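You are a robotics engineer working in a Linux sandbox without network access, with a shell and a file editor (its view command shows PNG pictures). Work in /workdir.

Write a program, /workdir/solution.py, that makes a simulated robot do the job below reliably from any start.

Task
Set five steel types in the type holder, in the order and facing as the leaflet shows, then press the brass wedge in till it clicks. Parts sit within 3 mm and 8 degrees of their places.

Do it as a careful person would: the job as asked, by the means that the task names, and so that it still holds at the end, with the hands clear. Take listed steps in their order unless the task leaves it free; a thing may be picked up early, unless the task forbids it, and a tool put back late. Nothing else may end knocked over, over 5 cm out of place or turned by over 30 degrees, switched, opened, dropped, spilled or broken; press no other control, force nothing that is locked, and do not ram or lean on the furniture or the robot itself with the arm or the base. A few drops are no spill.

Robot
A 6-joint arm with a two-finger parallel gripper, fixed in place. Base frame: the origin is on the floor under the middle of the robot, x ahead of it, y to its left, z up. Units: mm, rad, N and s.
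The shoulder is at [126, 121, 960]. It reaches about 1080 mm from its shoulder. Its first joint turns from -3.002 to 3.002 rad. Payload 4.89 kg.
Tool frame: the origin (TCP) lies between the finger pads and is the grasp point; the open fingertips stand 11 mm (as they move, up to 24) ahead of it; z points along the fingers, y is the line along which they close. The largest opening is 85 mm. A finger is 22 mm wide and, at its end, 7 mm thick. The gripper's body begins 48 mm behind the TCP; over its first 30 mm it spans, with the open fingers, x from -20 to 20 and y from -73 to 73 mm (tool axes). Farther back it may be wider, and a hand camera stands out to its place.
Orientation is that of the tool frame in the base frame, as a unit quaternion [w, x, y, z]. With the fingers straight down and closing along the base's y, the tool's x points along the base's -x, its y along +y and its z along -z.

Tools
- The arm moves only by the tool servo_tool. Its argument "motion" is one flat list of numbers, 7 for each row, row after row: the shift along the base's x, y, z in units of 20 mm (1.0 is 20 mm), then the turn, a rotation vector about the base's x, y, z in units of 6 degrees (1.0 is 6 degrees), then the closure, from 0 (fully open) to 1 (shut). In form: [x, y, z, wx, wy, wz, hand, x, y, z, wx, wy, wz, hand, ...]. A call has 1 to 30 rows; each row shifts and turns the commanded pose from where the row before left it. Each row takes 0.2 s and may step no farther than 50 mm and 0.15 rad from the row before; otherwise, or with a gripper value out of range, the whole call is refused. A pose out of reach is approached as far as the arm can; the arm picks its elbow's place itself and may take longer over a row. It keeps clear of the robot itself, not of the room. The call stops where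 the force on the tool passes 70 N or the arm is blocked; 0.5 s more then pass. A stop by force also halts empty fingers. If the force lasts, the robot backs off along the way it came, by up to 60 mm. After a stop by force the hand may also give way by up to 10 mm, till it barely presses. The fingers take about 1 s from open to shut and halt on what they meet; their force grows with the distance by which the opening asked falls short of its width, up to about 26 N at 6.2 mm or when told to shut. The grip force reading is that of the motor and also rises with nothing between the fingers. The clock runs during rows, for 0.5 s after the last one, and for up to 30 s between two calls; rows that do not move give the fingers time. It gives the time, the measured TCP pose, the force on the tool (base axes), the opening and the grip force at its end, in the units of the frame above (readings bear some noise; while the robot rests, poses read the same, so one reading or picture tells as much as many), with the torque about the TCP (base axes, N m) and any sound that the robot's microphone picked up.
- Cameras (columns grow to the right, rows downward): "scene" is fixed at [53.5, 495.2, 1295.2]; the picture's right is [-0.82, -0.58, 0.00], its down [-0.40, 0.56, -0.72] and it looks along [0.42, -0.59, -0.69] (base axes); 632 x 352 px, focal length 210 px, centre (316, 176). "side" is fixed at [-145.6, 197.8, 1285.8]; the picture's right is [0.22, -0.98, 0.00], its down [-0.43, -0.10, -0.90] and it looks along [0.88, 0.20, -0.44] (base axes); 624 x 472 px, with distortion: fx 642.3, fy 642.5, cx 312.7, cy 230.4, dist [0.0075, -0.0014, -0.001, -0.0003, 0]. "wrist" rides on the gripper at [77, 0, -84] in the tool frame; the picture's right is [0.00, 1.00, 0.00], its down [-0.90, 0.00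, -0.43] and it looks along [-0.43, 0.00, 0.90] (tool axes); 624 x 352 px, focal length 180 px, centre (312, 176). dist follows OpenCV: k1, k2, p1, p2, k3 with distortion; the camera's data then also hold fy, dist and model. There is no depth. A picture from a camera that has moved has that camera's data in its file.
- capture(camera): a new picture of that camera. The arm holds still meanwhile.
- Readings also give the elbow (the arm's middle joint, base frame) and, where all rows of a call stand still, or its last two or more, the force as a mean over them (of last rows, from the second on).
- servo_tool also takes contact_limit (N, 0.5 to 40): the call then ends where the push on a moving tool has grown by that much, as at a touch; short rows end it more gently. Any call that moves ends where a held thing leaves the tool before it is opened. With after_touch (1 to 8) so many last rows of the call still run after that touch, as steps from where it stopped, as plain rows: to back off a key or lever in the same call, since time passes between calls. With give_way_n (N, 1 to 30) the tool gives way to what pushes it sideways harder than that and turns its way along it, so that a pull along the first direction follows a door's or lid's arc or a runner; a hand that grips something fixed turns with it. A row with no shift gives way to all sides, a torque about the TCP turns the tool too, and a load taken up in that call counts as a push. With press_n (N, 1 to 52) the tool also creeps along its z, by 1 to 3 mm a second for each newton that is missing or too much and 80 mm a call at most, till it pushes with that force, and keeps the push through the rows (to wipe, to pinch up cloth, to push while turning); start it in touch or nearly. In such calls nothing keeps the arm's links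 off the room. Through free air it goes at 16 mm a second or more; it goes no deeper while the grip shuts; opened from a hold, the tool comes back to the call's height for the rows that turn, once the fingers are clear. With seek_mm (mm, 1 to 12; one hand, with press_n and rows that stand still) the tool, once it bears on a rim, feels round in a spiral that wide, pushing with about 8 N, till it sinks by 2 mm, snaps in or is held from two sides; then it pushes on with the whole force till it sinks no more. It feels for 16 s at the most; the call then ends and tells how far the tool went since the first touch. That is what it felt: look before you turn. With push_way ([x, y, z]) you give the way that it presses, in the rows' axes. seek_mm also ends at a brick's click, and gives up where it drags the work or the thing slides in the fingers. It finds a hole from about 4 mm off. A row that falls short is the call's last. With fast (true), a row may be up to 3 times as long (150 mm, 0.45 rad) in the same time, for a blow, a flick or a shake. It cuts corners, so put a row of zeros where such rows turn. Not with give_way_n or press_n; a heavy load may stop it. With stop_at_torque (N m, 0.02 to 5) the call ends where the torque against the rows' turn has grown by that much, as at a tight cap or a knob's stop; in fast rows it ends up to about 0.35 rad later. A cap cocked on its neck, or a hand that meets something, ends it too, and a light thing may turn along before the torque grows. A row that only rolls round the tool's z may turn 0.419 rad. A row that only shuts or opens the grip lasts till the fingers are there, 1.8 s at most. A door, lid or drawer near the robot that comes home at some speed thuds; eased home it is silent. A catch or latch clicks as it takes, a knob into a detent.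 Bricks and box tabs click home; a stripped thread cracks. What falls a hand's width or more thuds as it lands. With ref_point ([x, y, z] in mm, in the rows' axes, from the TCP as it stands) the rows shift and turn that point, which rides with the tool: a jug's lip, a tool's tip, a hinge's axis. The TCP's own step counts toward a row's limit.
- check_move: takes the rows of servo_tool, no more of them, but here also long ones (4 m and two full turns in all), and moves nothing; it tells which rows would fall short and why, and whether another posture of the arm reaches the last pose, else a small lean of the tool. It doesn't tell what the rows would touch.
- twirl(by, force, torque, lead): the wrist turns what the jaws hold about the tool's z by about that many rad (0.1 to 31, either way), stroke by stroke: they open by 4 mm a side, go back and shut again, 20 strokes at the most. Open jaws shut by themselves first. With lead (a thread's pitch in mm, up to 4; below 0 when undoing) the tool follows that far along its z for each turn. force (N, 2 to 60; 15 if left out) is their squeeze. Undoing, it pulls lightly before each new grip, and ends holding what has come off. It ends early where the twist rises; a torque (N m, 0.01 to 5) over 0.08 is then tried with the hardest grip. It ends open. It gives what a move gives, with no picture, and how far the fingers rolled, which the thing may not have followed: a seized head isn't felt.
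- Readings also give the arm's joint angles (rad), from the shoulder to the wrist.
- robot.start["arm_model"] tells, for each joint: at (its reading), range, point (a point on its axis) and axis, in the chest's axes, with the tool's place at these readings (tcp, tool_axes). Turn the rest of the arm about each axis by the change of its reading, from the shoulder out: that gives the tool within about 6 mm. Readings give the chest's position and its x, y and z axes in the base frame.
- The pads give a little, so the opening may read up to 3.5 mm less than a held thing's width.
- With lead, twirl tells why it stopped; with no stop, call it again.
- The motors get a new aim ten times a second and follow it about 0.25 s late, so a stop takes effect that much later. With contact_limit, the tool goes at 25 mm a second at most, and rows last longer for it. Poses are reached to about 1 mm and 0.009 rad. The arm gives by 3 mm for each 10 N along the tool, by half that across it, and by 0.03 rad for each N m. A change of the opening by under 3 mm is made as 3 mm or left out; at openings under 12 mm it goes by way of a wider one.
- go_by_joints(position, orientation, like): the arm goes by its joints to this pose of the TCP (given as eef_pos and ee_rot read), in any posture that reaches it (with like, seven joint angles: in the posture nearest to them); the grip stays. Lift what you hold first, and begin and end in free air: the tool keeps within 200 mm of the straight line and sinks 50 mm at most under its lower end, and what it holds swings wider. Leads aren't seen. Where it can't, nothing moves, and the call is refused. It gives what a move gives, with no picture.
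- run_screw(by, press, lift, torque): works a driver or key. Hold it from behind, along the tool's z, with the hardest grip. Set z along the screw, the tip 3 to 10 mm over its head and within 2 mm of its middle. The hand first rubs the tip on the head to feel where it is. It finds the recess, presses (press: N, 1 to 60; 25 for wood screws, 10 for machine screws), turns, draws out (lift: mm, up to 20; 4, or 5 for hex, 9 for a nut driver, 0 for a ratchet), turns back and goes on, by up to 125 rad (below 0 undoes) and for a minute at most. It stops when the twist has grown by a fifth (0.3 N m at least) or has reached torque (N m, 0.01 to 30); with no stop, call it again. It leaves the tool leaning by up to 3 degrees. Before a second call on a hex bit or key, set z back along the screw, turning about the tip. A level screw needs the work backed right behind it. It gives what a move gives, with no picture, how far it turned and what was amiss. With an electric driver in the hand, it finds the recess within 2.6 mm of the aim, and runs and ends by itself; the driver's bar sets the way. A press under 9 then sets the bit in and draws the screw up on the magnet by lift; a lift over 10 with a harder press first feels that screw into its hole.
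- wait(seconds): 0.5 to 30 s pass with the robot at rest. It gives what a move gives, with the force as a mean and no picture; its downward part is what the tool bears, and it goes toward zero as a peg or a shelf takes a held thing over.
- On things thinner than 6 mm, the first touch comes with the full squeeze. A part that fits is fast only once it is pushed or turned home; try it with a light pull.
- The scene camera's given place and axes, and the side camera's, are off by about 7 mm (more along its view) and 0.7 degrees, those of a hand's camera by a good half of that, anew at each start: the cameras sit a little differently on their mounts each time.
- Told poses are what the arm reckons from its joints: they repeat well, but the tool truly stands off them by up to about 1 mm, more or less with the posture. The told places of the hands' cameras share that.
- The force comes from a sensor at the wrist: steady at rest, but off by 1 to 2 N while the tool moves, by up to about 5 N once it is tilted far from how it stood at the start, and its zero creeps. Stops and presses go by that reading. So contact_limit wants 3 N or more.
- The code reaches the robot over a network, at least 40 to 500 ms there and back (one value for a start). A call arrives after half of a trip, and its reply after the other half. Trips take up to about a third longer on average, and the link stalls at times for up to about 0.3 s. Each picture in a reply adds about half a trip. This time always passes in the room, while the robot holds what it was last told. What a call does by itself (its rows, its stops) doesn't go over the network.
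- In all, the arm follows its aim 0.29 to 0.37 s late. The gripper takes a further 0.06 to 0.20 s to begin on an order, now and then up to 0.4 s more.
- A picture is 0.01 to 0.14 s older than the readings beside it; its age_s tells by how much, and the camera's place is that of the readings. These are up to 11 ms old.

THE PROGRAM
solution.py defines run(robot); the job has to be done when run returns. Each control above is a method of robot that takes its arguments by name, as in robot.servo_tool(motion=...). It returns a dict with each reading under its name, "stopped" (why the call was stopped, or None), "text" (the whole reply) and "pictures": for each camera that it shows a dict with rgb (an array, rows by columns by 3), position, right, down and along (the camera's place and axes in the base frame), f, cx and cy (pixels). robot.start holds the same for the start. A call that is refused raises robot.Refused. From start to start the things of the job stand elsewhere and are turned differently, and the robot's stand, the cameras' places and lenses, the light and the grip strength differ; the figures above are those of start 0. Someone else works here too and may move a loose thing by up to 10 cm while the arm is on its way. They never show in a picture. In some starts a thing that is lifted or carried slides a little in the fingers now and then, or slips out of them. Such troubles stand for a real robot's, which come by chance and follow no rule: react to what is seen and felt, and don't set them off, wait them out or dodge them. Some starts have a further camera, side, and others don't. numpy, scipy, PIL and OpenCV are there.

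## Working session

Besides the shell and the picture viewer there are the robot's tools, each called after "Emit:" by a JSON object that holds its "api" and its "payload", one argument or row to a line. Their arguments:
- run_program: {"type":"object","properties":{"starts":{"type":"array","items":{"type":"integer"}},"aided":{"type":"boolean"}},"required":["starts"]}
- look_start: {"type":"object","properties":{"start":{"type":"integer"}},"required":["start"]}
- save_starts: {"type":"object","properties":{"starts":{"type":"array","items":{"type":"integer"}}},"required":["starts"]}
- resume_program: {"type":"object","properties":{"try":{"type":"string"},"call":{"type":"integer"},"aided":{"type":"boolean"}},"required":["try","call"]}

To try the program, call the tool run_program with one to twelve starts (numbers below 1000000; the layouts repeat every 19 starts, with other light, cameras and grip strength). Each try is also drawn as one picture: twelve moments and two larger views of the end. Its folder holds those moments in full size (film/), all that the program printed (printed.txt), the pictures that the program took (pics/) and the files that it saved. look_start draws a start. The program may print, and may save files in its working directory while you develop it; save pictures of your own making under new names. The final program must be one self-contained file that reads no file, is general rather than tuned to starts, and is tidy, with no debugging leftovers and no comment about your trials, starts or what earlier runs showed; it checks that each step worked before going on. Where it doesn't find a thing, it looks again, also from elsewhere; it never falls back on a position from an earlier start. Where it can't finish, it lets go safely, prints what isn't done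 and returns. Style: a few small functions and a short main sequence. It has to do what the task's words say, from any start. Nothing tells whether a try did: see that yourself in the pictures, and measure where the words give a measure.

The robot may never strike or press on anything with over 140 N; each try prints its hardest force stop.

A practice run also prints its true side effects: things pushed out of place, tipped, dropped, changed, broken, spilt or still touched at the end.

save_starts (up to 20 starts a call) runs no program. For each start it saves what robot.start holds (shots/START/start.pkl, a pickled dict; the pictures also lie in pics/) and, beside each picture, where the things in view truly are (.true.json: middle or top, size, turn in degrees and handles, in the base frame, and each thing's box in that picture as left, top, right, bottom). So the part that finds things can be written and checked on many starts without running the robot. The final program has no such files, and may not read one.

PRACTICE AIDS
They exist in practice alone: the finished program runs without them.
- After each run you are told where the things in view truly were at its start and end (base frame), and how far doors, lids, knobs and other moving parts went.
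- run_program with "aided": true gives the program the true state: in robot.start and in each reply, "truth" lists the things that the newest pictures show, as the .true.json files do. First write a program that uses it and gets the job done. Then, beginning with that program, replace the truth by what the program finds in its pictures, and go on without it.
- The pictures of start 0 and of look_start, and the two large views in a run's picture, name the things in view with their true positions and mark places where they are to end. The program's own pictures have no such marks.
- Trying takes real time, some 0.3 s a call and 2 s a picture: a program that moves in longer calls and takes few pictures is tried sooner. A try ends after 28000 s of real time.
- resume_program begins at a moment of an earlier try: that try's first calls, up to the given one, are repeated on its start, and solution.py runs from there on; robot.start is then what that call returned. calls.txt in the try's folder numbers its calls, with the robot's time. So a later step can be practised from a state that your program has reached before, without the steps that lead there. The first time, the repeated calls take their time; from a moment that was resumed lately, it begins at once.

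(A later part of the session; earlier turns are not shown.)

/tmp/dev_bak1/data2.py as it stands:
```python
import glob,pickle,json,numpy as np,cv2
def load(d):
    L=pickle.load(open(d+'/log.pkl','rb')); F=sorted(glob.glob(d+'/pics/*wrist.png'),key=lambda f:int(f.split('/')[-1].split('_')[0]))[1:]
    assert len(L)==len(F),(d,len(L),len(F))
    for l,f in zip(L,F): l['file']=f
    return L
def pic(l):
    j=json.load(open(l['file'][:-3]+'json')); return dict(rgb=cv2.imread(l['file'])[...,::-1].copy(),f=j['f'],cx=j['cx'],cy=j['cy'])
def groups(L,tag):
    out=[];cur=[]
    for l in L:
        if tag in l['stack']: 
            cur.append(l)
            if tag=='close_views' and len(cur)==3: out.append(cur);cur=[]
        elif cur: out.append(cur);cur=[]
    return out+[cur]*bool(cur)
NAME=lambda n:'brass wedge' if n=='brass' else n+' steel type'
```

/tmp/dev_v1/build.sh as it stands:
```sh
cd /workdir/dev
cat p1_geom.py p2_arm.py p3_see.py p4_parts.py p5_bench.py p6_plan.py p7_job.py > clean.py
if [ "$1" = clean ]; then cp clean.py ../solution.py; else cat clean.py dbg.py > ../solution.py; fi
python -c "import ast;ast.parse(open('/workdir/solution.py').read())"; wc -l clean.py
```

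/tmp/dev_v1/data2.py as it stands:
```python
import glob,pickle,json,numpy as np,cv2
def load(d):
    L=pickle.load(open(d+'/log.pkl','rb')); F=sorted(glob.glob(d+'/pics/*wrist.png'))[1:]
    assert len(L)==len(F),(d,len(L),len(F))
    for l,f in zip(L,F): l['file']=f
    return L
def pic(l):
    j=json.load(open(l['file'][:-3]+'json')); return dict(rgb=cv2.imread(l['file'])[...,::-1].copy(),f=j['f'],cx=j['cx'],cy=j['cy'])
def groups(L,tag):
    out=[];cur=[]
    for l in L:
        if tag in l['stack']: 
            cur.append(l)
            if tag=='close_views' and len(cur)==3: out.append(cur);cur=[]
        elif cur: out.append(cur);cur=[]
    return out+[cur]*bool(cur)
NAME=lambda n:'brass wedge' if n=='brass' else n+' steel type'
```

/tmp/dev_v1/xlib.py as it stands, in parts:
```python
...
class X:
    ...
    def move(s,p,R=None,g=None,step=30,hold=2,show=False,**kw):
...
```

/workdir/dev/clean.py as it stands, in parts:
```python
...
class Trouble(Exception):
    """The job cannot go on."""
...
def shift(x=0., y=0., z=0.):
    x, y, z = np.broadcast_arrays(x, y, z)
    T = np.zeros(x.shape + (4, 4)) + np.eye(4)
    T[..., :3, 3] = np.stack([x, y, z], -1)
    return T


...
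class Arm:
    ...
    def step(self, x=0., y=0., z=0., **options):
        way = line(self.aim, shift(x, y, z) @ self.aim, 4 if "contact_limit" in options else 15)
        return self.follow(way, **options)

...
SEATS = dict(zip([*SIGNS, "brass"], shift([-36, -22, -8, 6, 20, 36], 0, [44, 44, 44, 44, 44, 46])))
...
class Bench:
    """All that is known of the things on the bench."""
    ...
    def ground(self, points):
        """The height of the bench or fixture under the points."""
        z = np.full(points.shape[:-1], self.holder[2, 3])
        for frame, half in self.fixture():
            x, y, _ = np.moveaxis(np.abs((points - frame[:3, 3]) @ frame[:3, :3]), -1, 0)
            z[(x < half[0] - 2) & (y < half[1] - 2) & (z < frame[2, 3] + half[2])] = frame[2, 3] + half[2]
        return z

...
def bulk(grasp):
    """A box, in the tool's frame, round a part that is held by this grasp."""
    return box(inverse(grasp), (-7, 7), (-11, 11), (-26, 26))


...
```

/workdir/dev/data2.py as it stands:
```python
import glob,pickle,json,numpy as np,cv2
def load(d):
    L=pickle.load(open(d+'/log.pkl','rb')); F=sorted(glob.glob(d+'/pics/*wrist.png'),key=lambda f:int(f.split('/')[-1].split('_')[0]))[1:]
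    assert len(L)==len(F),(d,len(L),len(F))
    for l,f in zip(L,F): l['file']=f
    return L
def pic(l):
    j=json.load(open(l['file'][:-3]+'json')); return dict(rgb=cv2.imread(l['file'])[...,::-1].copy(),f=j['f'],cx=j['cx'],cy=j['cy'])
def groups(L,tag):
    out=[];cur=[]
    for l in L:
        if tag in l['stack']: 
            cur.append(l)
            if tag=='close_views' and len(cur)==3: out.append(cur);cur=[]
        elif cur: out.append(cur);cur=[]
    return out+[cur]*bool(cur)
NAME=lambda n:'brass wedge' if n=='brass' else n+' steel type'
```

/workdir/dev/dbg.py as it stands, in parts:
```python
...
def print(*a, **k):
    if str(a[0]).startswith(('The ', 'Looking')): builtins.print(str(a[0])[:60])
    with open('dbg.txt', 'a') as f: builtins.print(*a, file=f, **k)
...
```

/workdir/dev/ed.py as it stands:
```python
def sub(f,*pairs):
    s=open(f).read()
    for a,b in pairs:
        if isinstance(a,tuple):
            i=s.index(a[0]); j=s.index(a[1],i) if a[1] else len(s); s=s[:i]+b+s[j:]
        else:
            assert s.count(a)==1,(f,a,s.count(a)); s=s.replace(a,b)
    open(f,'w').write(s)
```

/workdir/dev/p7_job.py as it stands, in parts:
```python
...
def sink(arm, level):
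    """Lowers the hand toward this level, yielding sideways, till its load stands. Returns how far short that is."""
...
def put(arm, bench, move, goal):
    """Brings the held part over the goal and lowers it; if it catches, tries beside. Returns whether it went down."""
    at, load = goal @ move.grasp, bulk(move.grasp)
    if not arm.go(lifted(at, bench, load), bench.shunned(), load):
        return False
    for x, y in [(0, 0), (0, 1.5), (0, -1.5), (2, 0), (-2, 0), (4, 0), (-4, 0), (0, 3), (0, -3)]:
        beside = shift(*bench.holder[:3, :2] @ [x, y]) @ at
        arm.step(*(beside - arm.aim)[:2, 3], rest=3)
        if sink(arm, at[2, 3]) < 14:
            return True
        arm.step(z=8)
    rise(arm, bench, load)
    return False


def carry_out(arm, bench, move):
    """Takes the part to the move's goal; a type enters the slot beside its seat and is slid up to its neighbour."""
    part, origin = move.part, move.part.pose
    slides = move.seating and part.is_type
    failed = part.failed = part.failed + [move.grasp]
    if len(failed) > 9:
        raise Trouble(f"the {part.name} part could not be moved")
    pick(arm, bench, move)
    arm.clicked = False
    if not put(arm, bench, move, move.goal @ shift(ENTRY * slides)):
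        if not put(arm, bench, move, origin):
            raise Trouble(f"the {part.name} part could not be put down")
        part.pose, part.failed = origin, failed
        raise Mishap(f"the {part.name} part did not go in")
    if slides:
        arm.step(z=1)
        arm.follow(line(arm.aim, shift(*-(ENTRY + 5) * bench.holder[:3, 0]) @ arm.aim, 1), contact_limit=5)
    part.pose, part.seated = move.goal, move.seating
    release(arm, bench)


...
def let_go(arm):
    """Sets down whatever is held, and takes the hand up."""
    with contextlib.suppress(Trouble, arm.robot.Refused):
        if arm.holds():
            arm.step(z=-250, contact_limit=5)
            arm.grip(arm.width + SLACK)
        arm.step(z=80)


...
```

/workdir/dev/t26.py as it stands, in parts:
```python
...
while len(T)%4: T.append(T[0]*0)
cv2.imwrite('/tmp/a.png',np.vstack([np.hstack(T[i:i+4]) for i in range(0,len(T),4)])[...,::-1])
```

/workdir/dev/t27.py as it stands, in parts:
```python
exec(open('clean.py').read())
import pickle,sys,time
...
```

Emit:
{"api": "run_program", "payload": {
  "starts": [200,201,202,203,204,205,206,207,208,209],
  "aided": true
}}

```text
start 200: the program ran to its end; ended at 609 s after 268 calls; force stops 0; side effects: none; picture: runs/022_start200/film.png
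truly, at the start (base frame, mm): white steel type middle [488.0, -602.0, 764.0], turned -69.0 degrees; blue steel type middle [372.0, -647.0, 772.0], turned 130.0 degrees; green steel type middle [437.0, -669.0, 772.0], turned -94.0 degrees; yellow steel type middle [346.0, -803.0, 764.0], turned 39.0 degrees; red steel type middle [264.0, -748.0, 764.0], turned -130.0 degrees; brass wedge middle [546.0, -628.0, 747.0], turned -44.0 degrees; leaflet middle [677.0, -215.0, 873.0], turned -90.0 degrees; brass cage middle [448.0, -105.0, 749.0], turned -80.0 degrees; bearing roller middle [413.0, -329.0, 756.0], turned -90.0 degrees; bearing roller middle [373.0, -329.0, 756.0], turned -90.0 degrees; black end plate middle [493.0, -335.0, 744.0], turned 90.0 degrees; flanged inner race middle [348.0, -100.0, 758.0], turned -90.0 degrees; bearing roller middle [413.0, -371.0, 756.0], turned -90.0 degrees; bearing roller middle [333.0, -329.0, 756.0], turned -90.0 degrees; bearing roller middle [373.0, -371.0, 756.0], turned -90.0 degrees; roller block middle [373.0, -350.0, 746.0], turned -90.0 degrees
truly, at the end (base frame, mm): white steel type middle [403.0, -644.0, 784.0], turned -90.0 degrees; blue steel type middle [403.0, -658.0, 784.0], turned -90.0 degrees; green steel type middle [404.0, -672.0, 784.0], turned -90.0 degrees; yellow steel type middle [403.0, -686.0, 784.0], turned -90.0 degrees; red steel type middle [403.0, -700.0, 784.0], turned -90.0 degrees; brass wedge middle [403.0, -716.0, 786.0], turned 90.0 degrees; orange steel type middle [399.0, -857.0, 770.0], turned -90.0 degrees; wedge block middle [508.0, -730.0, 752.0], turned -90.0 degrees; type block middle [423.0, -835.0, 751.0], turned -90.0 degrees; type block middle [423.0, -525.0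, 751.0], turned -90.0 degrees; pink steel type middle [447.0, -857.0, 770.0], turned -180.0 degrees; purple steel type middle [447.0, -503.0, 770.0], turned -90.0 degrees; bearing roller middle [333.0, -371.0, 756.0], turned -90.0 degrees; bearing roller middle [373.0, -371.0, 756.0], turned -90.0 degrees; bearing roller middle [413.0, -371.0, 756.0], turned -90.0 degrees; leaflet middle [713.0, -747.0, 873.0], turned -93.0 degrees
The five types are set and the wedge has clicked in.

start 201: the program ran to its end; ended at 627 s after 268 calls; force stops 0; side effects: none; picture: runs/022_start201/film.png
truly, at the start (base frame, mm): white steel type middle [769.0, 384.0, 764.0], turned -53.0 degrees; blue steel type middle [531.0, 614.0, 764.0], turned 128.0 degrees; green steel type middle [666.0, 661.0, 764.0], turned -28.0 degrees; yellow steel type middle [602.0, 598.0, 764.0], turned 35.0 degrees; red steel type middle [800.0, 598.0, 764.0], turned 1.0 degrees; brass wedge middle [662.0, 410.0, 747.0], turned 103.0 degrees; bearing roller middle [279.0, 433.0, 756.0], turned 0.0 degrees; bearing roller middle [321.0, 433.0, 756.0], turned 0.0 degrees; bearing roller middle [279.0, 473.0, 756.0], turned 0.0 degrees; bearing roller middle [321.0, 473.0, 756.0], turned 0.0 degrees; roller block middle [300.0, 473.0, 746.0], turned 0.0 degrees; bearing roller middle [279.0, 513.0, 756.0], turned 0.0 degrees; bearing roller middle [321.0, 513.0, 756.0], turned 0.0 degrees; flanged inner race middle [50.0, 448.0, 758.0], turned 0.0 degrees; black end plate middle [285.0, 593.0, 744.0], turned 180.0 degrees; purple steel type middle [453.0, 547.0, 770.0], turned 0.0 degrees
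truly, at the end (base frame, mm): white steel type middle [594.0, 503.0, 784.0], turned 0.0 degrees; blue steel type middle [608.0, 503.0, 784.0], turned 0.0 degrees; green steel type middle [622.0, 503.0, 784.0], turned 0.0 degrees; yellow steel type middle [637.0, 503.0, 784.0], turned 0.0 degrees; red steel type middle [651.0, 503.0, 784.0], turned 0.0 degrees; brass wedge middle [666.0, 503.0, 786.0], turned 180.0 degrees; orange steel type middle [807.0, 499.0, 770.0], turned 0.0 degrees; wedge block middle [680.0, 608.0, 752.0], turned 0.0 degrees; type block middle [475.0, 523.0, 751.0], turned 0.0 degrees; type block middle [785.0, 523.0, 751.0], turned 0.0 degrees; purple steel type middle [453.0, 547.0, 770.0], turned 0.0 degrees; pink steel type middle [807.0, 547.0, 770.0], turned -90.0 degrees; bearing roller middle [321.0, 433.0, 756.0], turned 0.0 degrees; bearing roller middle [321.0, 473.0, 756.0], turned 0.0 degrees; bearing roller middle [321.0, 513.0, 756.0], turned 0.0 degrees; roller block middle [300.0, 473.0, 746.0], turned 0.0 degrees
Looking again: the part slipped out.
The five types are set and the wedge has clicked in.

start 202: the program ran to its end; ended at 642 s after 252 calls; force stops 0; side effects: none; picture: runs/022_start202/film.png
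truly, at the start (base frame, mm): white steel type middle [652.0, 456.0, 764.0], turned 47.0 degrees; blue steel type middle [618.0, 425.0, 764.0], turned -42.0 degrees; green steel type middle [606.0, 690.0, 764.0], turned -141.0 degrees; yellow steel type middle [780.0, 473.0, 764.0], turned -143.0 degrees; red steel type middle [653.0, 635.0, 764.0], turned -132.0 degrees; brass wedge middle [536.0, 678.0, 747.0], turned -74.0 degrees; bearing roller middle [379.0, 483.0, 756.0], turned 0.0 degrees; bearing roller middle [421.0, 483.0, 756.0], turned 0.0 degrees; bearing roller middle [379.0, 523.0, 756.0], turned 0.0 degrees; flanged inner race middle [150.0, 498.0, 758.0], turned 0.0 degrees; bearing roller middle [421.0, 523.0, 756.0], turned 0.0 degrees; roller block middle [400.0, 523.0, 746.0], turned 0.0 degrees; bearing roller middle [379.0, 563.0, 756.0], turned 0.0 degrees; bearing roller middle [421.0, 563.0, 756.0], turned 0.0 degrees
truly, at the end (base frame, mm): white steel type middle [694.0, 553.0, 784.0], turned 0.0 degrees; blue steel type middle [708.0, 553.0, 784.0], turned 0.0 degrees; green steel type middle [722.0, 553.0, 784.0], turned 0.0 degrees; yellow steel type middle [736.0, 552.0, 784.0], turned 0.0 degrees; red steel type middle [750.0, 553.0, 784.0], turned 0.0 degrees; brass wedge middle [766.0, 553.0, 786.0], turned 180.0 degrees; orange steel type middle [907.0, 549.0, 770.0], turned 0.0 degrees; wedge block middle [780.0, 658.0, 752.0], turned 0.0 degrees; type block middle [575.0, 573.0, 751.0], turned 0.0 degrees; type block middle [885.0, 573.0, 751.0], turned 0.0 degrees; purple steel type middle [553.0, 597.0, 770.0], turned 0.0 degrees; pink steel type middle [907.0, 597.0, 770.0], turned -90.0 degrees; leaflet middle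 [736.0, 842.0, 873.0], turned -7.0 degrees; bearing roller middle [421.0, 483.0, 756.0], turned 0.0 degrees; bearing roller middle [421.0, 523.0, 756.0], turned 0.0 degrees; bearing roller middle [421.0, 563.0, 756.0], turned 0.0 degrees
The five types are set and the wedge has clicked in.

start 203: the program ran to its end; ended at 613 s after 267 calls; force stops 0; side effects: none; picture: runs/022_start203/film.png
truly, at the start (base frame, mm): white steel type middle [574.0, 655.0, 764.0], turned 176.0 degrees; blue steel type middle [810.0, 682.0, 764.0], turned -21.0 degrees; green steel type middle [628.0, 651.0, 764.0], turned 158.0 degrees; yellow steel type middle [761.0, 489.0, 764.0], turned 120.0 degrees; red steel type middle [706.0, 480.0, 764.0], turned -51.0 degrees; brass wedge middle [508.0, 671.0, 747.0], turned -166.0 degrees; bearing roller middle [371.0, 483.0, 756.0], turned 0.0 degrees; bearing roller middle [329.0, 483.0, 756.0], turned 0.0 degrees; bearing roller middle [371.0, 523.0, 756.0], turned 0.0 degrees; roller block middle [350.0, 523.0, 746.0], turned 0.0 degrees; bearing roller middle [329.0, 523.0, 756.0], turned 0.0 degrees; type block middle [525.0, 573.0, 751.0], turned 0.0 degrees; purple steel type middle [503.0, 597.0, 770.0], turned 0.0 degrees
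truly, at the end (base frame, mm): white steel type middle [644.0, 553.0, 784.0], turned 0.0 degrees; blue steel type middle [658.0, 553.0, 784.0], turned 0.0 degrees; green steel type middle [672.0, 553.0, 784.0], turned 0.0 degrees; yellow steel type middle [686.0, 552.0, 784.0], turned 0.0 degrees; red steel type middle [700.0, 553.0, 784.0], turned 0.0 degrees; brass wedge middle [716.0, 553.0, 786.0], turned -180.0 degrees; orange steel type middle [857.0, 549.0, 770.0], turned 0.0 degrees; wedge block middle [730.0, 658.0, 752.0], turned 0.0 degrees; type block middle [835.0, 573.0, 751.0], turned 0.0 degrees; type block middle [525.0, 573.0, 751.0], turned 0.0 degrees; pink steel type middle [857.0, 597.0, 770.0], turned -90.0 degrees; purple steel type middle [503.0, 597.0, 770.0], turned 0.0 degrees; leaflet middle [704.0, 829.0, 873.0], turned 1.0 degrees; bearing roller middle [371.0, 483.0, 756.0], turned 0.0 degrees; bearing roller middle [371.0, 523.0, 756.0], turned 0.0 degrees; bearing roller middle [371.0, 563.0, 756.0], turned 0.0 degrees
The five types are set and the wedge has clicked in.

start 204: the program ran to its end; ended at 633 s after 265 calls; force stops 0; side effects: none; picture: runs/022_start204/film.png
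truly, at the start (base frame, mm): white steel type middle [491.0, 385.0, 764.0], turned 105.0 degrees; blue steel type middle [708.0, 368.0, 764.0], turned -72.0 degrees; green steel type middle [460.0, 563.0, 764.0], turned 50.0 degrees; yellow steel type middle [616.0, 552.0, 764.0], turned 152.0 degrees; red steel type middle [694.0, 381.0, 747.0], turned 58.0 degrees; brass wedge middle [574.0, 349.0, 747.0], turned -43.0 degrees
truly, at the end (base frame, mm): white steel type middle [594.0, 453.0, 784.0], turned 0.0 degrees; blue steel type middle [608.0, 453.0, 784.0], turned 0.0 degrees; green steel type middle [622.0, 453.0, 784.0], turned 0.0 degrees; yellow steel type middle [636.0, 453.0, 784.0], turned 0.0 degrees; red steel type middle [650.0, 453.0, 784.0], turned 0.0 degrees; brass wedge middle [666.0, 453.0, 786.0], turned 0.0 degrees; orange steel type middle [807.0, 449.0, 770.0], turned 0.0 degrees; wedge block middle [680.0, 558.0, 752.0], turned 0.0 degrees; type block middle [475.0, 473.0, 751.0], turned 0.0 degrees; type block middle [785.0, 473.0, 751.0], turned 0.0 degrees; purple steel type middle [453.0, 497.0, 770.0], turned 0.0 degrees; pink steel type middle [807.0, 497.0, 770.0], turned -90.0 degrees; leaflet middle [680.0, 709.0, 873.0], turned -1.0 degrees; bearing roller middle [321.0, 383.0, 756.0], turned 0.0 degrees; bearing roller middle [321.0, 423.0, 756.0], turned 0.0 degrees; bearing roller middle [321.0, 463.0, 756.0], turned 0.0 degrees
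The five types are set and the wedge has clicked in.

start 205: the program ran to its end; ended at 539 s after 235 calls; force stops 0; side effects: none; picture: runs/022_start205/film.png
truly, at the start (base frame, mm): white steel type middle [610.0, 311.0, 764.0], turned -155.0 degrees; blue steel type middle [917.0, 500.0, 764.0], turned -143.0 degrees; green steel type middle [678.0, 502.0, 764.0], turned 18.0 degrees; yellow steel type middle [814.0, 251.0, 764.0], turned 66.0 degrees; red steel type middle [717.0, 498.0, 764.0], turned -102.0 degrees; brass wedge middle [749.0, 283.0, 747.0], turned 75.0 degrees; bearing roller middle [421.0, 333.0, 756.0], turned 0.0 degrees; bearing roller middle [379.0, 333.0, 756.0], turned 0.0 degrees; bearing roller middle [421.0, 373.0, 756.0], turned 0.0 degrees; bearing roller middle [379.0, 373.0, 756.0], turned 0.0 degrees; roller block middle [400.0, 373.0, 746.0], turned 0.0 degrees; purple steel type middle [553.0, 447.0, 770.0], turned 0.0 degrees; bearing roller middle [421.0, 413.0, 756.0], turned 0.0 degrees; type block middle [575.0, 423.0, 751.0], turned 0.0 degrees; bearing roller middle [379.0, 413.0, 756.0], turned 0.0 degrees; black end plate middle [385.0, 493.0, 744.0], turned 180.0 degrees
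truly, at the end (base frame, mm): white steel type middle [694.0, 403.0, 784.0], turned 0.0 degrees; blue steel type middle [708.0, 402.0, 784.0], turned 0.0 degrees; green steel type middle [722.0, 403.0, 784.0], turned 0.0 degrees; yellow steel type middle [736.0, 403.0, 784.0], turned 0.0 degrees; red steel type middle [750.0, 403.0, 784.0], turned 0.0 degrees; brass wedge middle [766.0, 403.0, 786.0], turned 180.0 degrees; orange steel type middle [907.0, 399.0, 770.0], turned 0.0 degrees; wedge block middle [780.0, 508.0, 752.0], turned 0.0 degrees; type block middle [885.0, 423.0, 751.0], turned 0.0 degrees; type block middle [575.0, 423.0, 751.0], turned 0.0 degrees; pink steel type middle [907.0, 447.0, 770.0], turned -90.0 degrees; purple steel type middle [553.0, 447.0, 770.0], turned 0.0 degrees; leaflet middle [816.0, 682.0, 873.0], turned -10.0 degrees; bearing roller middle [421.0, 333.0, 756.0], turned 0.0 degrees; bearing roller middle [421.0, 373.0, 756.0], turned 0.0 degrees; bearing roller middle [421.0, 413.0, 756.0], turned 0.0 degrees
The five types are set and the wedge has clicked in.

start 206: the program ran to its end; ended at 524 s after 222 calls; force stops 0; side effects: none; picture: runs/022_start206/film.png
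truly, at the start (base frame, mm): white steel type middle [694.0, 396.0, 764.0], turned -52.0 degrees; blue steel type middle [511.0, 598.0, 764.0], turned -102.0 degrees; green steel type middle [602.0, 583.0, 764.0], turned 64.0 degrees; yellow steel type middle [740.0, 625.0, 764.0], turned 39.0 degrees; red steel type middle [523.0, 354.0, 764.0], turned 134.0 degrees; brass wedge middle [640.0, 367.0, 747.0], turned 74.0 degrees
truly, at the end (base frame, mm): white steel type middle [594.0, 503.0, 784.0], turned 0.0 degrees; blue steel type middle [608.0, 503.0, 784.0], turned 0.0 degrees; green steel type middle [622.0, 503.0, 784.0], turned 0.0 degrees; yellow steel type middle [636.0, 503.0, 784.0], turned 0.0 degrees; red steel type middle [650.0, 503.0, 784.0], turned 0.0 degrees; brass wedge middle [666.0, 503.0, 786.0], turned -180.0 degrees; orange steel type middle [807.0, 499.0, 770.0], turned 0.0 degrees; wedge block middle [680.0, 608.0, 752.0], turned 0.0 degrees; type block middle [785.0, 523.0, 751.0], turned 0.0 degrees; type block middle [475.0, 523.0, 751.0], turned 0.0 degrees; pink steel type middle [807.0, 547.0, 770.0], turned -90.0 degrees; purple steel type middle [453.0, 547.0, 770.0], turned 0.0 degrees; leaflet middle [725.0, 755.0, 873.0], turned 0.0 degrees; bearing roller middle [321.0, 433.0, 756.0], turned 0.0 degrees; bearing roller middle [321.0, 473.0, 756.0], turned 0.0 degrees; bearing roller middle [321.0, 513.0, 756.0], turned 0.0 degrees
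The five types are set and the wedge has clicked in.

start 207: the program ran to its end; ended at 595 s after 248 calls; force stops 0; side effects: none; picture: runs/022_start207/film.png
truly, at the start (base frame, mm): white steel type middle [772.0, 528.0, 764.0], turned 39.0 degrees; blue steel type middle [741.0, 350.0, 764.0], turned 5.0 degrees; green steel type middle [621.0, 321.0, 764.0], turned -24.0 degrees; yellow steel type middle [647.0, 579.0, 764.0], turned 112.0 degrees; red steel type middle [560.0, 525.0, 764.0], turned -81.0 degrees; brass wedge middle [729.0, 568.0, 747.0], turned -81.0 degrees; bearing roller middle [429.0, 383.0, 756.0], turned 0.0 degrees; bearing roller middle [429.0, 423.0, 756.0], turned 0.0 degrees; bearing roller middle [471.0, 383.0, 756.0], turned 0.0 degrees; bearing roller middle [471.0, 423.0, 756.0], turned 0.0 degrees; bearing roller middle [429.0, 463.0, 756.0], turned 0.0 degrees; roller block middle [450.0, 423.0, 746.0], turned 0.0 degrees; bearing roller middle [471.0, 463.0, 756.0], turned 0.0 degrees; black end plate middle [435.0, 543.0, 744.0], turned 180.0 degrees; purple steel type middle [603.0, 497.0, 770.0], turned 0.0 degrees; flanged inner race middle [200.0, 398.0, 758.0], turned 0.0 degrees
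truly, at the end (base frame, mm): white steel type middle [744.0, 453.0, 784.0], turned 0.0 degrees; blue steel type middle [758.0, 453.0, 784.0], turned 0.0 degrees; green steel type middle [772.0, 453.0, 784.0], turned 0.0 degrees; yellow steel type middle [786.0, 452.0, 784.0], turned 0.0 degrees; red steel type middle [800.0, 453.0, 784.0], turned 0.0 degrees; brass wedge middle [816.0, 453.0, 786.0], turned 180.0 degrees; orange steel type middle [957.0, 449.0, 770.0], turned 0.0 degrees; wedge block middle [830.0, 558.0, 752.0], turned 0.0 degrees; type block middle [935.0, 473.0, 751.0], turned 0.0 degrees; type block middle [625.0, 473.0, 751.0], turned 0.0 degrees; pink steel type middle [957.0, 497.0, 770.0], turned -90.0 degrees; purple steel type middle [603.0, 497.0, 770.0], turned 0.0 degrees; bearing roller middle [471.0, 383.0, 756.0], turned 0.0 degrees; bearing roller middle [471.0, 423.0, 756.0], turned 0.0 degrees; bearing roller middle [471.0, 463.0, 756.0], turned 0.0 degrees; leaflet middle [909.0, 732.0, 873.0], turned 6.0 degrees
The five types are set and the wedge has clicked in.

start 208: the program ran to its end; ended at 954 s after 377 calls; force stops 0; side effects: none; picture: runs/022_start208/film.png
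truly, at the start (base frame, mm): white steel type middle [628.0, 670.0, 764.0], turned -112.0 degrees; blue steel type middle [516.0, 723.0, 764.0], turned -16.0 degrees; green steel type middle [740.0, 463.0, 764.0], turned 81.0 degrees; yellow steel type middle [907.0, 420.0, 764.0], turned 17.0 degrees; red steel type middle [439.0, 581.0, 764.0], turned 156.0 degrees; brass wedge middle [775.0, 387.0, 747.0], turned -140.0 degrees; bearing roller middle [371.0, 483.0, 756.0], turned 0.0 degrees; bearing roller middle [329.0, 483.0, 756.0], turned 0.0 degrees; bearing roller middle [371.0, 523.0, 756.0], turned 0.0 degrees; bearing roller middle [329.0, 523.0, 756.0], turned 0.0 degrees; bearing roller middle [371.0, 563.0, 756.0], turned 0.0 degrees; roller block middle [350.0, 523.0, 746.0], turned 0.0 degrees; bearing roller middle [329.0, 563.0, 756.0], turned 0.0 degrees; purple steel type middle [503.0, 597.0, 770.0], turned 0.0 degrees; black end plate middle [335.0, 643.0, 744.0], turned 180.0 degrees; type block middle [525.0, 573.0, 751.0], turned 0.0 degrees
truly, at the end (base frame, mm): white steel type middle [645.0, 553.0, 784.0], turned 0.0 degrees; blue steel type middle [659.0, 553.0, 784.0], turned 0.0 degrees; green steel type middle [673.0, 553.0, 784.0], turned 0.0 degrees; yellow steel type middle [687.0, 553.0, 784.0], turned 0.0 degrees; red steel type middle [701.0, 553.0, 784.0], turned 0.0 degrees; brass wedge middle [716.0, 553.0, 786.0], turned -180.0 degrees; orange steel type middle [857.0, 549.0, 770.0], turned 0.0 degrees; wedge block middle [730.0, 658.0, 752.0], turned 0.0 degrees; type block middle [835.0, 573.0, 751.0], turned 0.0 degrees; type block middle [525.0, 573.0, 751.0], turned 0.0 degrees; pink steel type middle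 [857.0, 597.0, 770.0], turned -90.0 degrees; purple steel type middle [503.0, 597.0, 770.0], turned 0.0 degrees; bearing roller middle [371.0, 483.0, 756.0], turned 0.0 degrees; bearing roller middle [371.0, 523.0, 756.0], turned 0.0 degrees; bearing roller middle [371.0, 563.0, 756.0], turned 0.0 degrees; leaflet middle [798.0, 847.0, 873.0], turned -13.0 degrees
Looking again: the part slipped out.
Looking again: the part slipped out.
The five types are set and the wedge has clicked in.

start 209: the program ran to its end; ended at 306 s after 171 calls; force stops 0; side effects: none; picture: runs/022_start209/film.png
truly, at the start (base frame, mm): white steel type middle [541.0, 253.0, 764.0], turned 21.0 degrees; blue steel type middle [655.0, 433.0, 772.0], turned -26.0 degrees; green steel type middle [438.0, 405.0, 764.0], turned 149.0 degrees; yellow steel type middle [662.0, 309.0, 764.0], turned -10.0 degrees; red steel type middle [742.0, 282.0, 764.0], turned -158.0 degrees; brass wedge middle [608.0, 317.0, 747.0], turned -13.0 degrees
truly, at the end (base frame, mm): white steel type middle [541.0, 253.0, 764.0], turned 21.0 degrees; blue steel type middle [655.0, 436.0, 773.0], turned -26.0 degrees; green steel type middle [438.0, 405.0, 764.0], turned 149.0 degrees; yellow steel type middle [662.0, 309.0, 764.0], turned -10.0 degrees; red steel type middle [742.0, 282.0, 764.0], turned -158.0 degrees; brass wedge middle [608.0, 317.0, 747.0], turned -13.0 degrees; wedge block middle [730.0, 508.0, 752.0], turned 0.0 degrees; type block middle [525.0, 423.0, 751.0], turned 0.0 degrees; purple steel type middle [503.0, 447.0, 770.0], turned 0.0 degrees; type block middle [835.0, 423.0, 751.0], turned 0.0 degrees; pink steel type middle [857.0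, 447.0, 770.0], turned -90.0 degrees; orange steel type middle [857.0, 399.0, 770.0], turned 0.0 degrees; leaflet middle [752.0, 709.0, 873.0], turned -1.0 degrees; bearing roller middle [371.0, 413.0, 756.0], turned 0.0 degrees; bearing roller middle [371.0, 373.0, 756.0], turned 0.0 degrees; bearing roller middle [371.0, 333.0, 756.0], turned 0.0 degrees
The job is not done: the blue part could not be put down. Pa
```

```bash
cd /workdir; sh rep.sh 022 | cut -c1-700
```

```text
start200 8 moves: OK | END t 609.1 pics 70 cpu 118 
start201 7 moves: part slipped out. | OK | END t 626.5 pics 76 cpu 171 
start202 7 moves: OK | END t 642.0 pics 65 cpu 112 
start203 8 moves: OK | END t 613.4 pics 70 cpu 121 
start204 8 moves: OK | END t 633.0 pics 71 cpu 117 
start205 6 moves: OK | END t 539.2 pics 60 cpu 106 
start206 6 moves: OK | END t 524.3 pics 60 cpu 105 
start207 7 moves: OK | END t 594.5 pics 65 cpu 114 
start208 11 moves: part slipped out. | part slipped out. | OK | END t 954.3 pics 107 cpu 245 
start209 1 moves:  in hand err [ 0.8 2.3 -27.9] tilt 19 yaw 2.0 w 14.0 pic 21 |  sink 28.7 [0.1 0.5 0. ] |  sink 28.4 [0.1 0. 0.6] |  sink 28.4 [-0.3 0.1 -0.4] |  sink 28.5 [-0.3 0.8 0. ] |  sink 28.3 [ 0.8 -0.1 0.2] |  sink 28.2 [ 0.5 0.4 -0.2] |  sink 30.2 [0.1 0.3 0.1] |  sink 30.1 [-0. 0.4 1.5] |  sink 30.2 [-0.5 -0. 1.3] |  in hand err [ -0.7 1.3 -29.9] tilt 21 yaw -26.0 w 14.0 pic 22 |  sink 30.2 [1.2 2.7 1.4] |  sink 30.3 [ 0.3 -0.2 0. ] |  sink 30.2 [ 0.7 2.7 -0.3] |  sink 30.1 [0.1 0.3 0.9] |  sink 29.9 [0.9 0.9 0.7] |  sink 30.1 [0.6 0.2 0.1] |  sink 30.1 [0.4 1.1 0.8] |  sink 30.0 [0.5 0.2 0.9] |  sink 30.1 [0.5 4. 1. ] | The job is not done: the blue part could | END t 306.3 pics
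```

```bash
cd /workdir; head -8 runs/022_start209/dbg.txt | cut -c1-140; cd dev; python - <<'E'
exec(open('clean.py').read())
from data2 import *
L=load('../runs/022_start209'); T=[]
for n in (17,18,19,20,21,22):
    p=pic(L[n-1])['rgb'][:,112:512].copy(); cv2.putText(p,str(n),(5,20),0,.7,(255,0,0),2); T.append(p)
    print(n,L[n-1]['truth']['blue steel type'],L[n-1]['tool'][:3,3].round(1)) if n>19 else 0
cv2.imwrite('/tmp/a.png',np.vstack([np.hstack(T[:3]),np.hstack(T[3:])])[...,::-1])
E
```

```text
holder [677.4 408.8 762. ] 1.0 pics 4 t 16.7
  found white e0.3 blue e0.4 green e1.3 yellow e0.6 red e0.4 brass e0.5
survey 12 [680.1 403.  740.3] -0.1 mount [-4.8  1.  -0.4  0.4 -0.5 -0.3] cpu 79
  inspect True blue e0.5 score 0.26 yaw err -0 [-24.8  29.7  32. ] pic 19
  plan blue seat=False cost -1.8 w14 tilt 0/0 tip [  0.  12. -15.] goal [-175.  135.   24.] cpu 2
  in hand err [  0.8   2.3 -27.9] tilt 19 yaw 2.0 w 14.0 pic 21
    sink 28.7 [0.1 0.5 0. ]
    sink 28.4 [0.1 0.  0.6]
20 {'name': 'blue steel type', 'centre': [655.0, 433.0, 772.0], 'size': [14.0, 14.0, 48.0], 'yaw': -26.0, 'tilt': 0, 'foot_top_z': [748.0, 796.0]} [660.4 443.9 842. ]
21 {'name': 'blue steel type', 'centre': [506.0, 541.0, 816.0], 'size': [14.0, 14.0, 48.0], 'yaw': 2.0, 'tilt': 19, 'foot_top_z': [790.0, 841.0]} [505.3 550.6 853.1]
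22 {'name': 'blue steel type', 'centre': [655.0, 435.0, 814.0], 'size': [14.0, 14.0, 48.0], 'yaw': -26.0, 'tilt': 21, 'foot_top_z': [789.0, 839.0]} [660.3 444.1 853.1]
```

View /tmp/a.png

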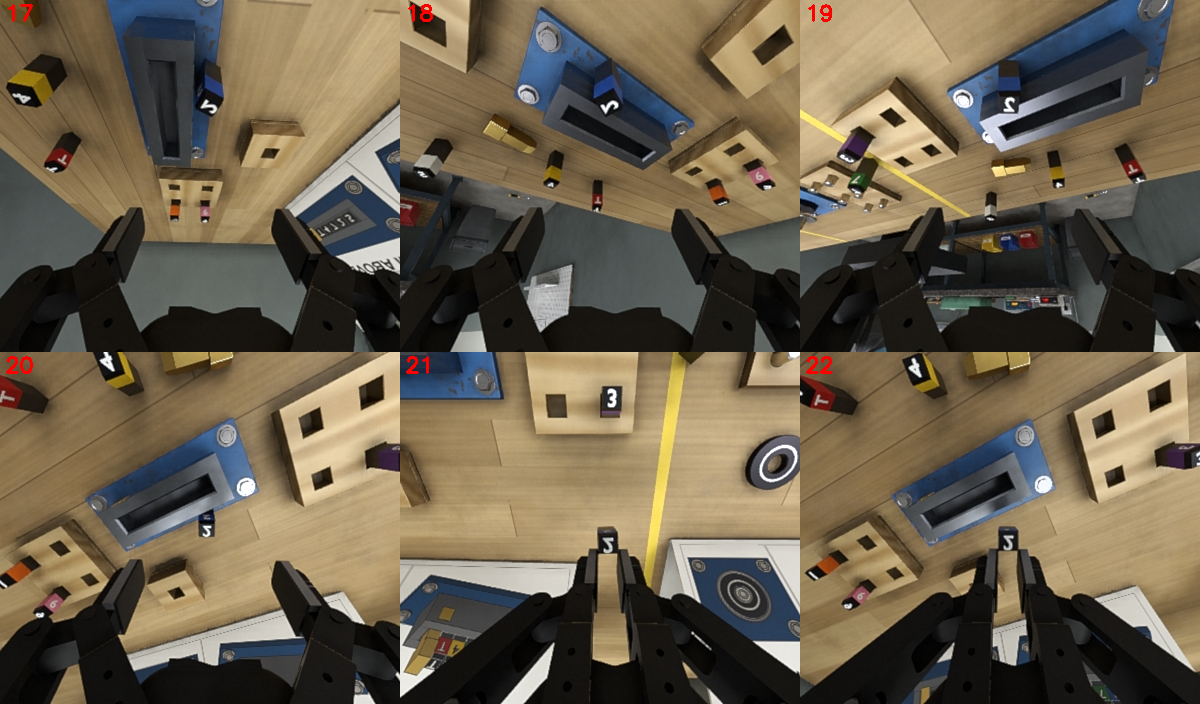

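```bash
cd /workdir/dev; python - <<'E'
from ed import sub
sub('p7_job.py',
('''    """Brings the held part over the goal and lowers it; if it catches, tries beside. Returns whether it went down."""
    at, load = goal @ move.grasp, bulk(move.grasp)
''','''    """Brings the held part over the goal and lowers it; on a rim it tries beside. Returns whether it went down."""
    at, load = goal @ move.grasp, bulk(move.grasp)
    on_bare_bench = bench.ground(goal[None, :3, 3])[0] == bench.holder[2, 3]
'''),
('if sink(arm, at[2, 3]) < 14:','if sink(arm, at[2, 3]) < 14 or on_bare_bench:'),
('''            raise Trouble(f"the {part.name} part could not be put down")
''','''            arm.step(z=-250, contact_limit=5)
'''))
E
python - <<'E'
exec(open('/workdir/dev/clean.py').read())
b=Bench(shift(600,400,740)); print(b.ground(np.array([(b.blocks[2]@shift(z=32))[:3,3],(b.holder@SEATS['red'])[:3,3],(b.holder@shift(0,-100,7))[:3,3]])))
E
sh build.sh
```

```text
[746. 760. 740.]
1307 clean.py
```

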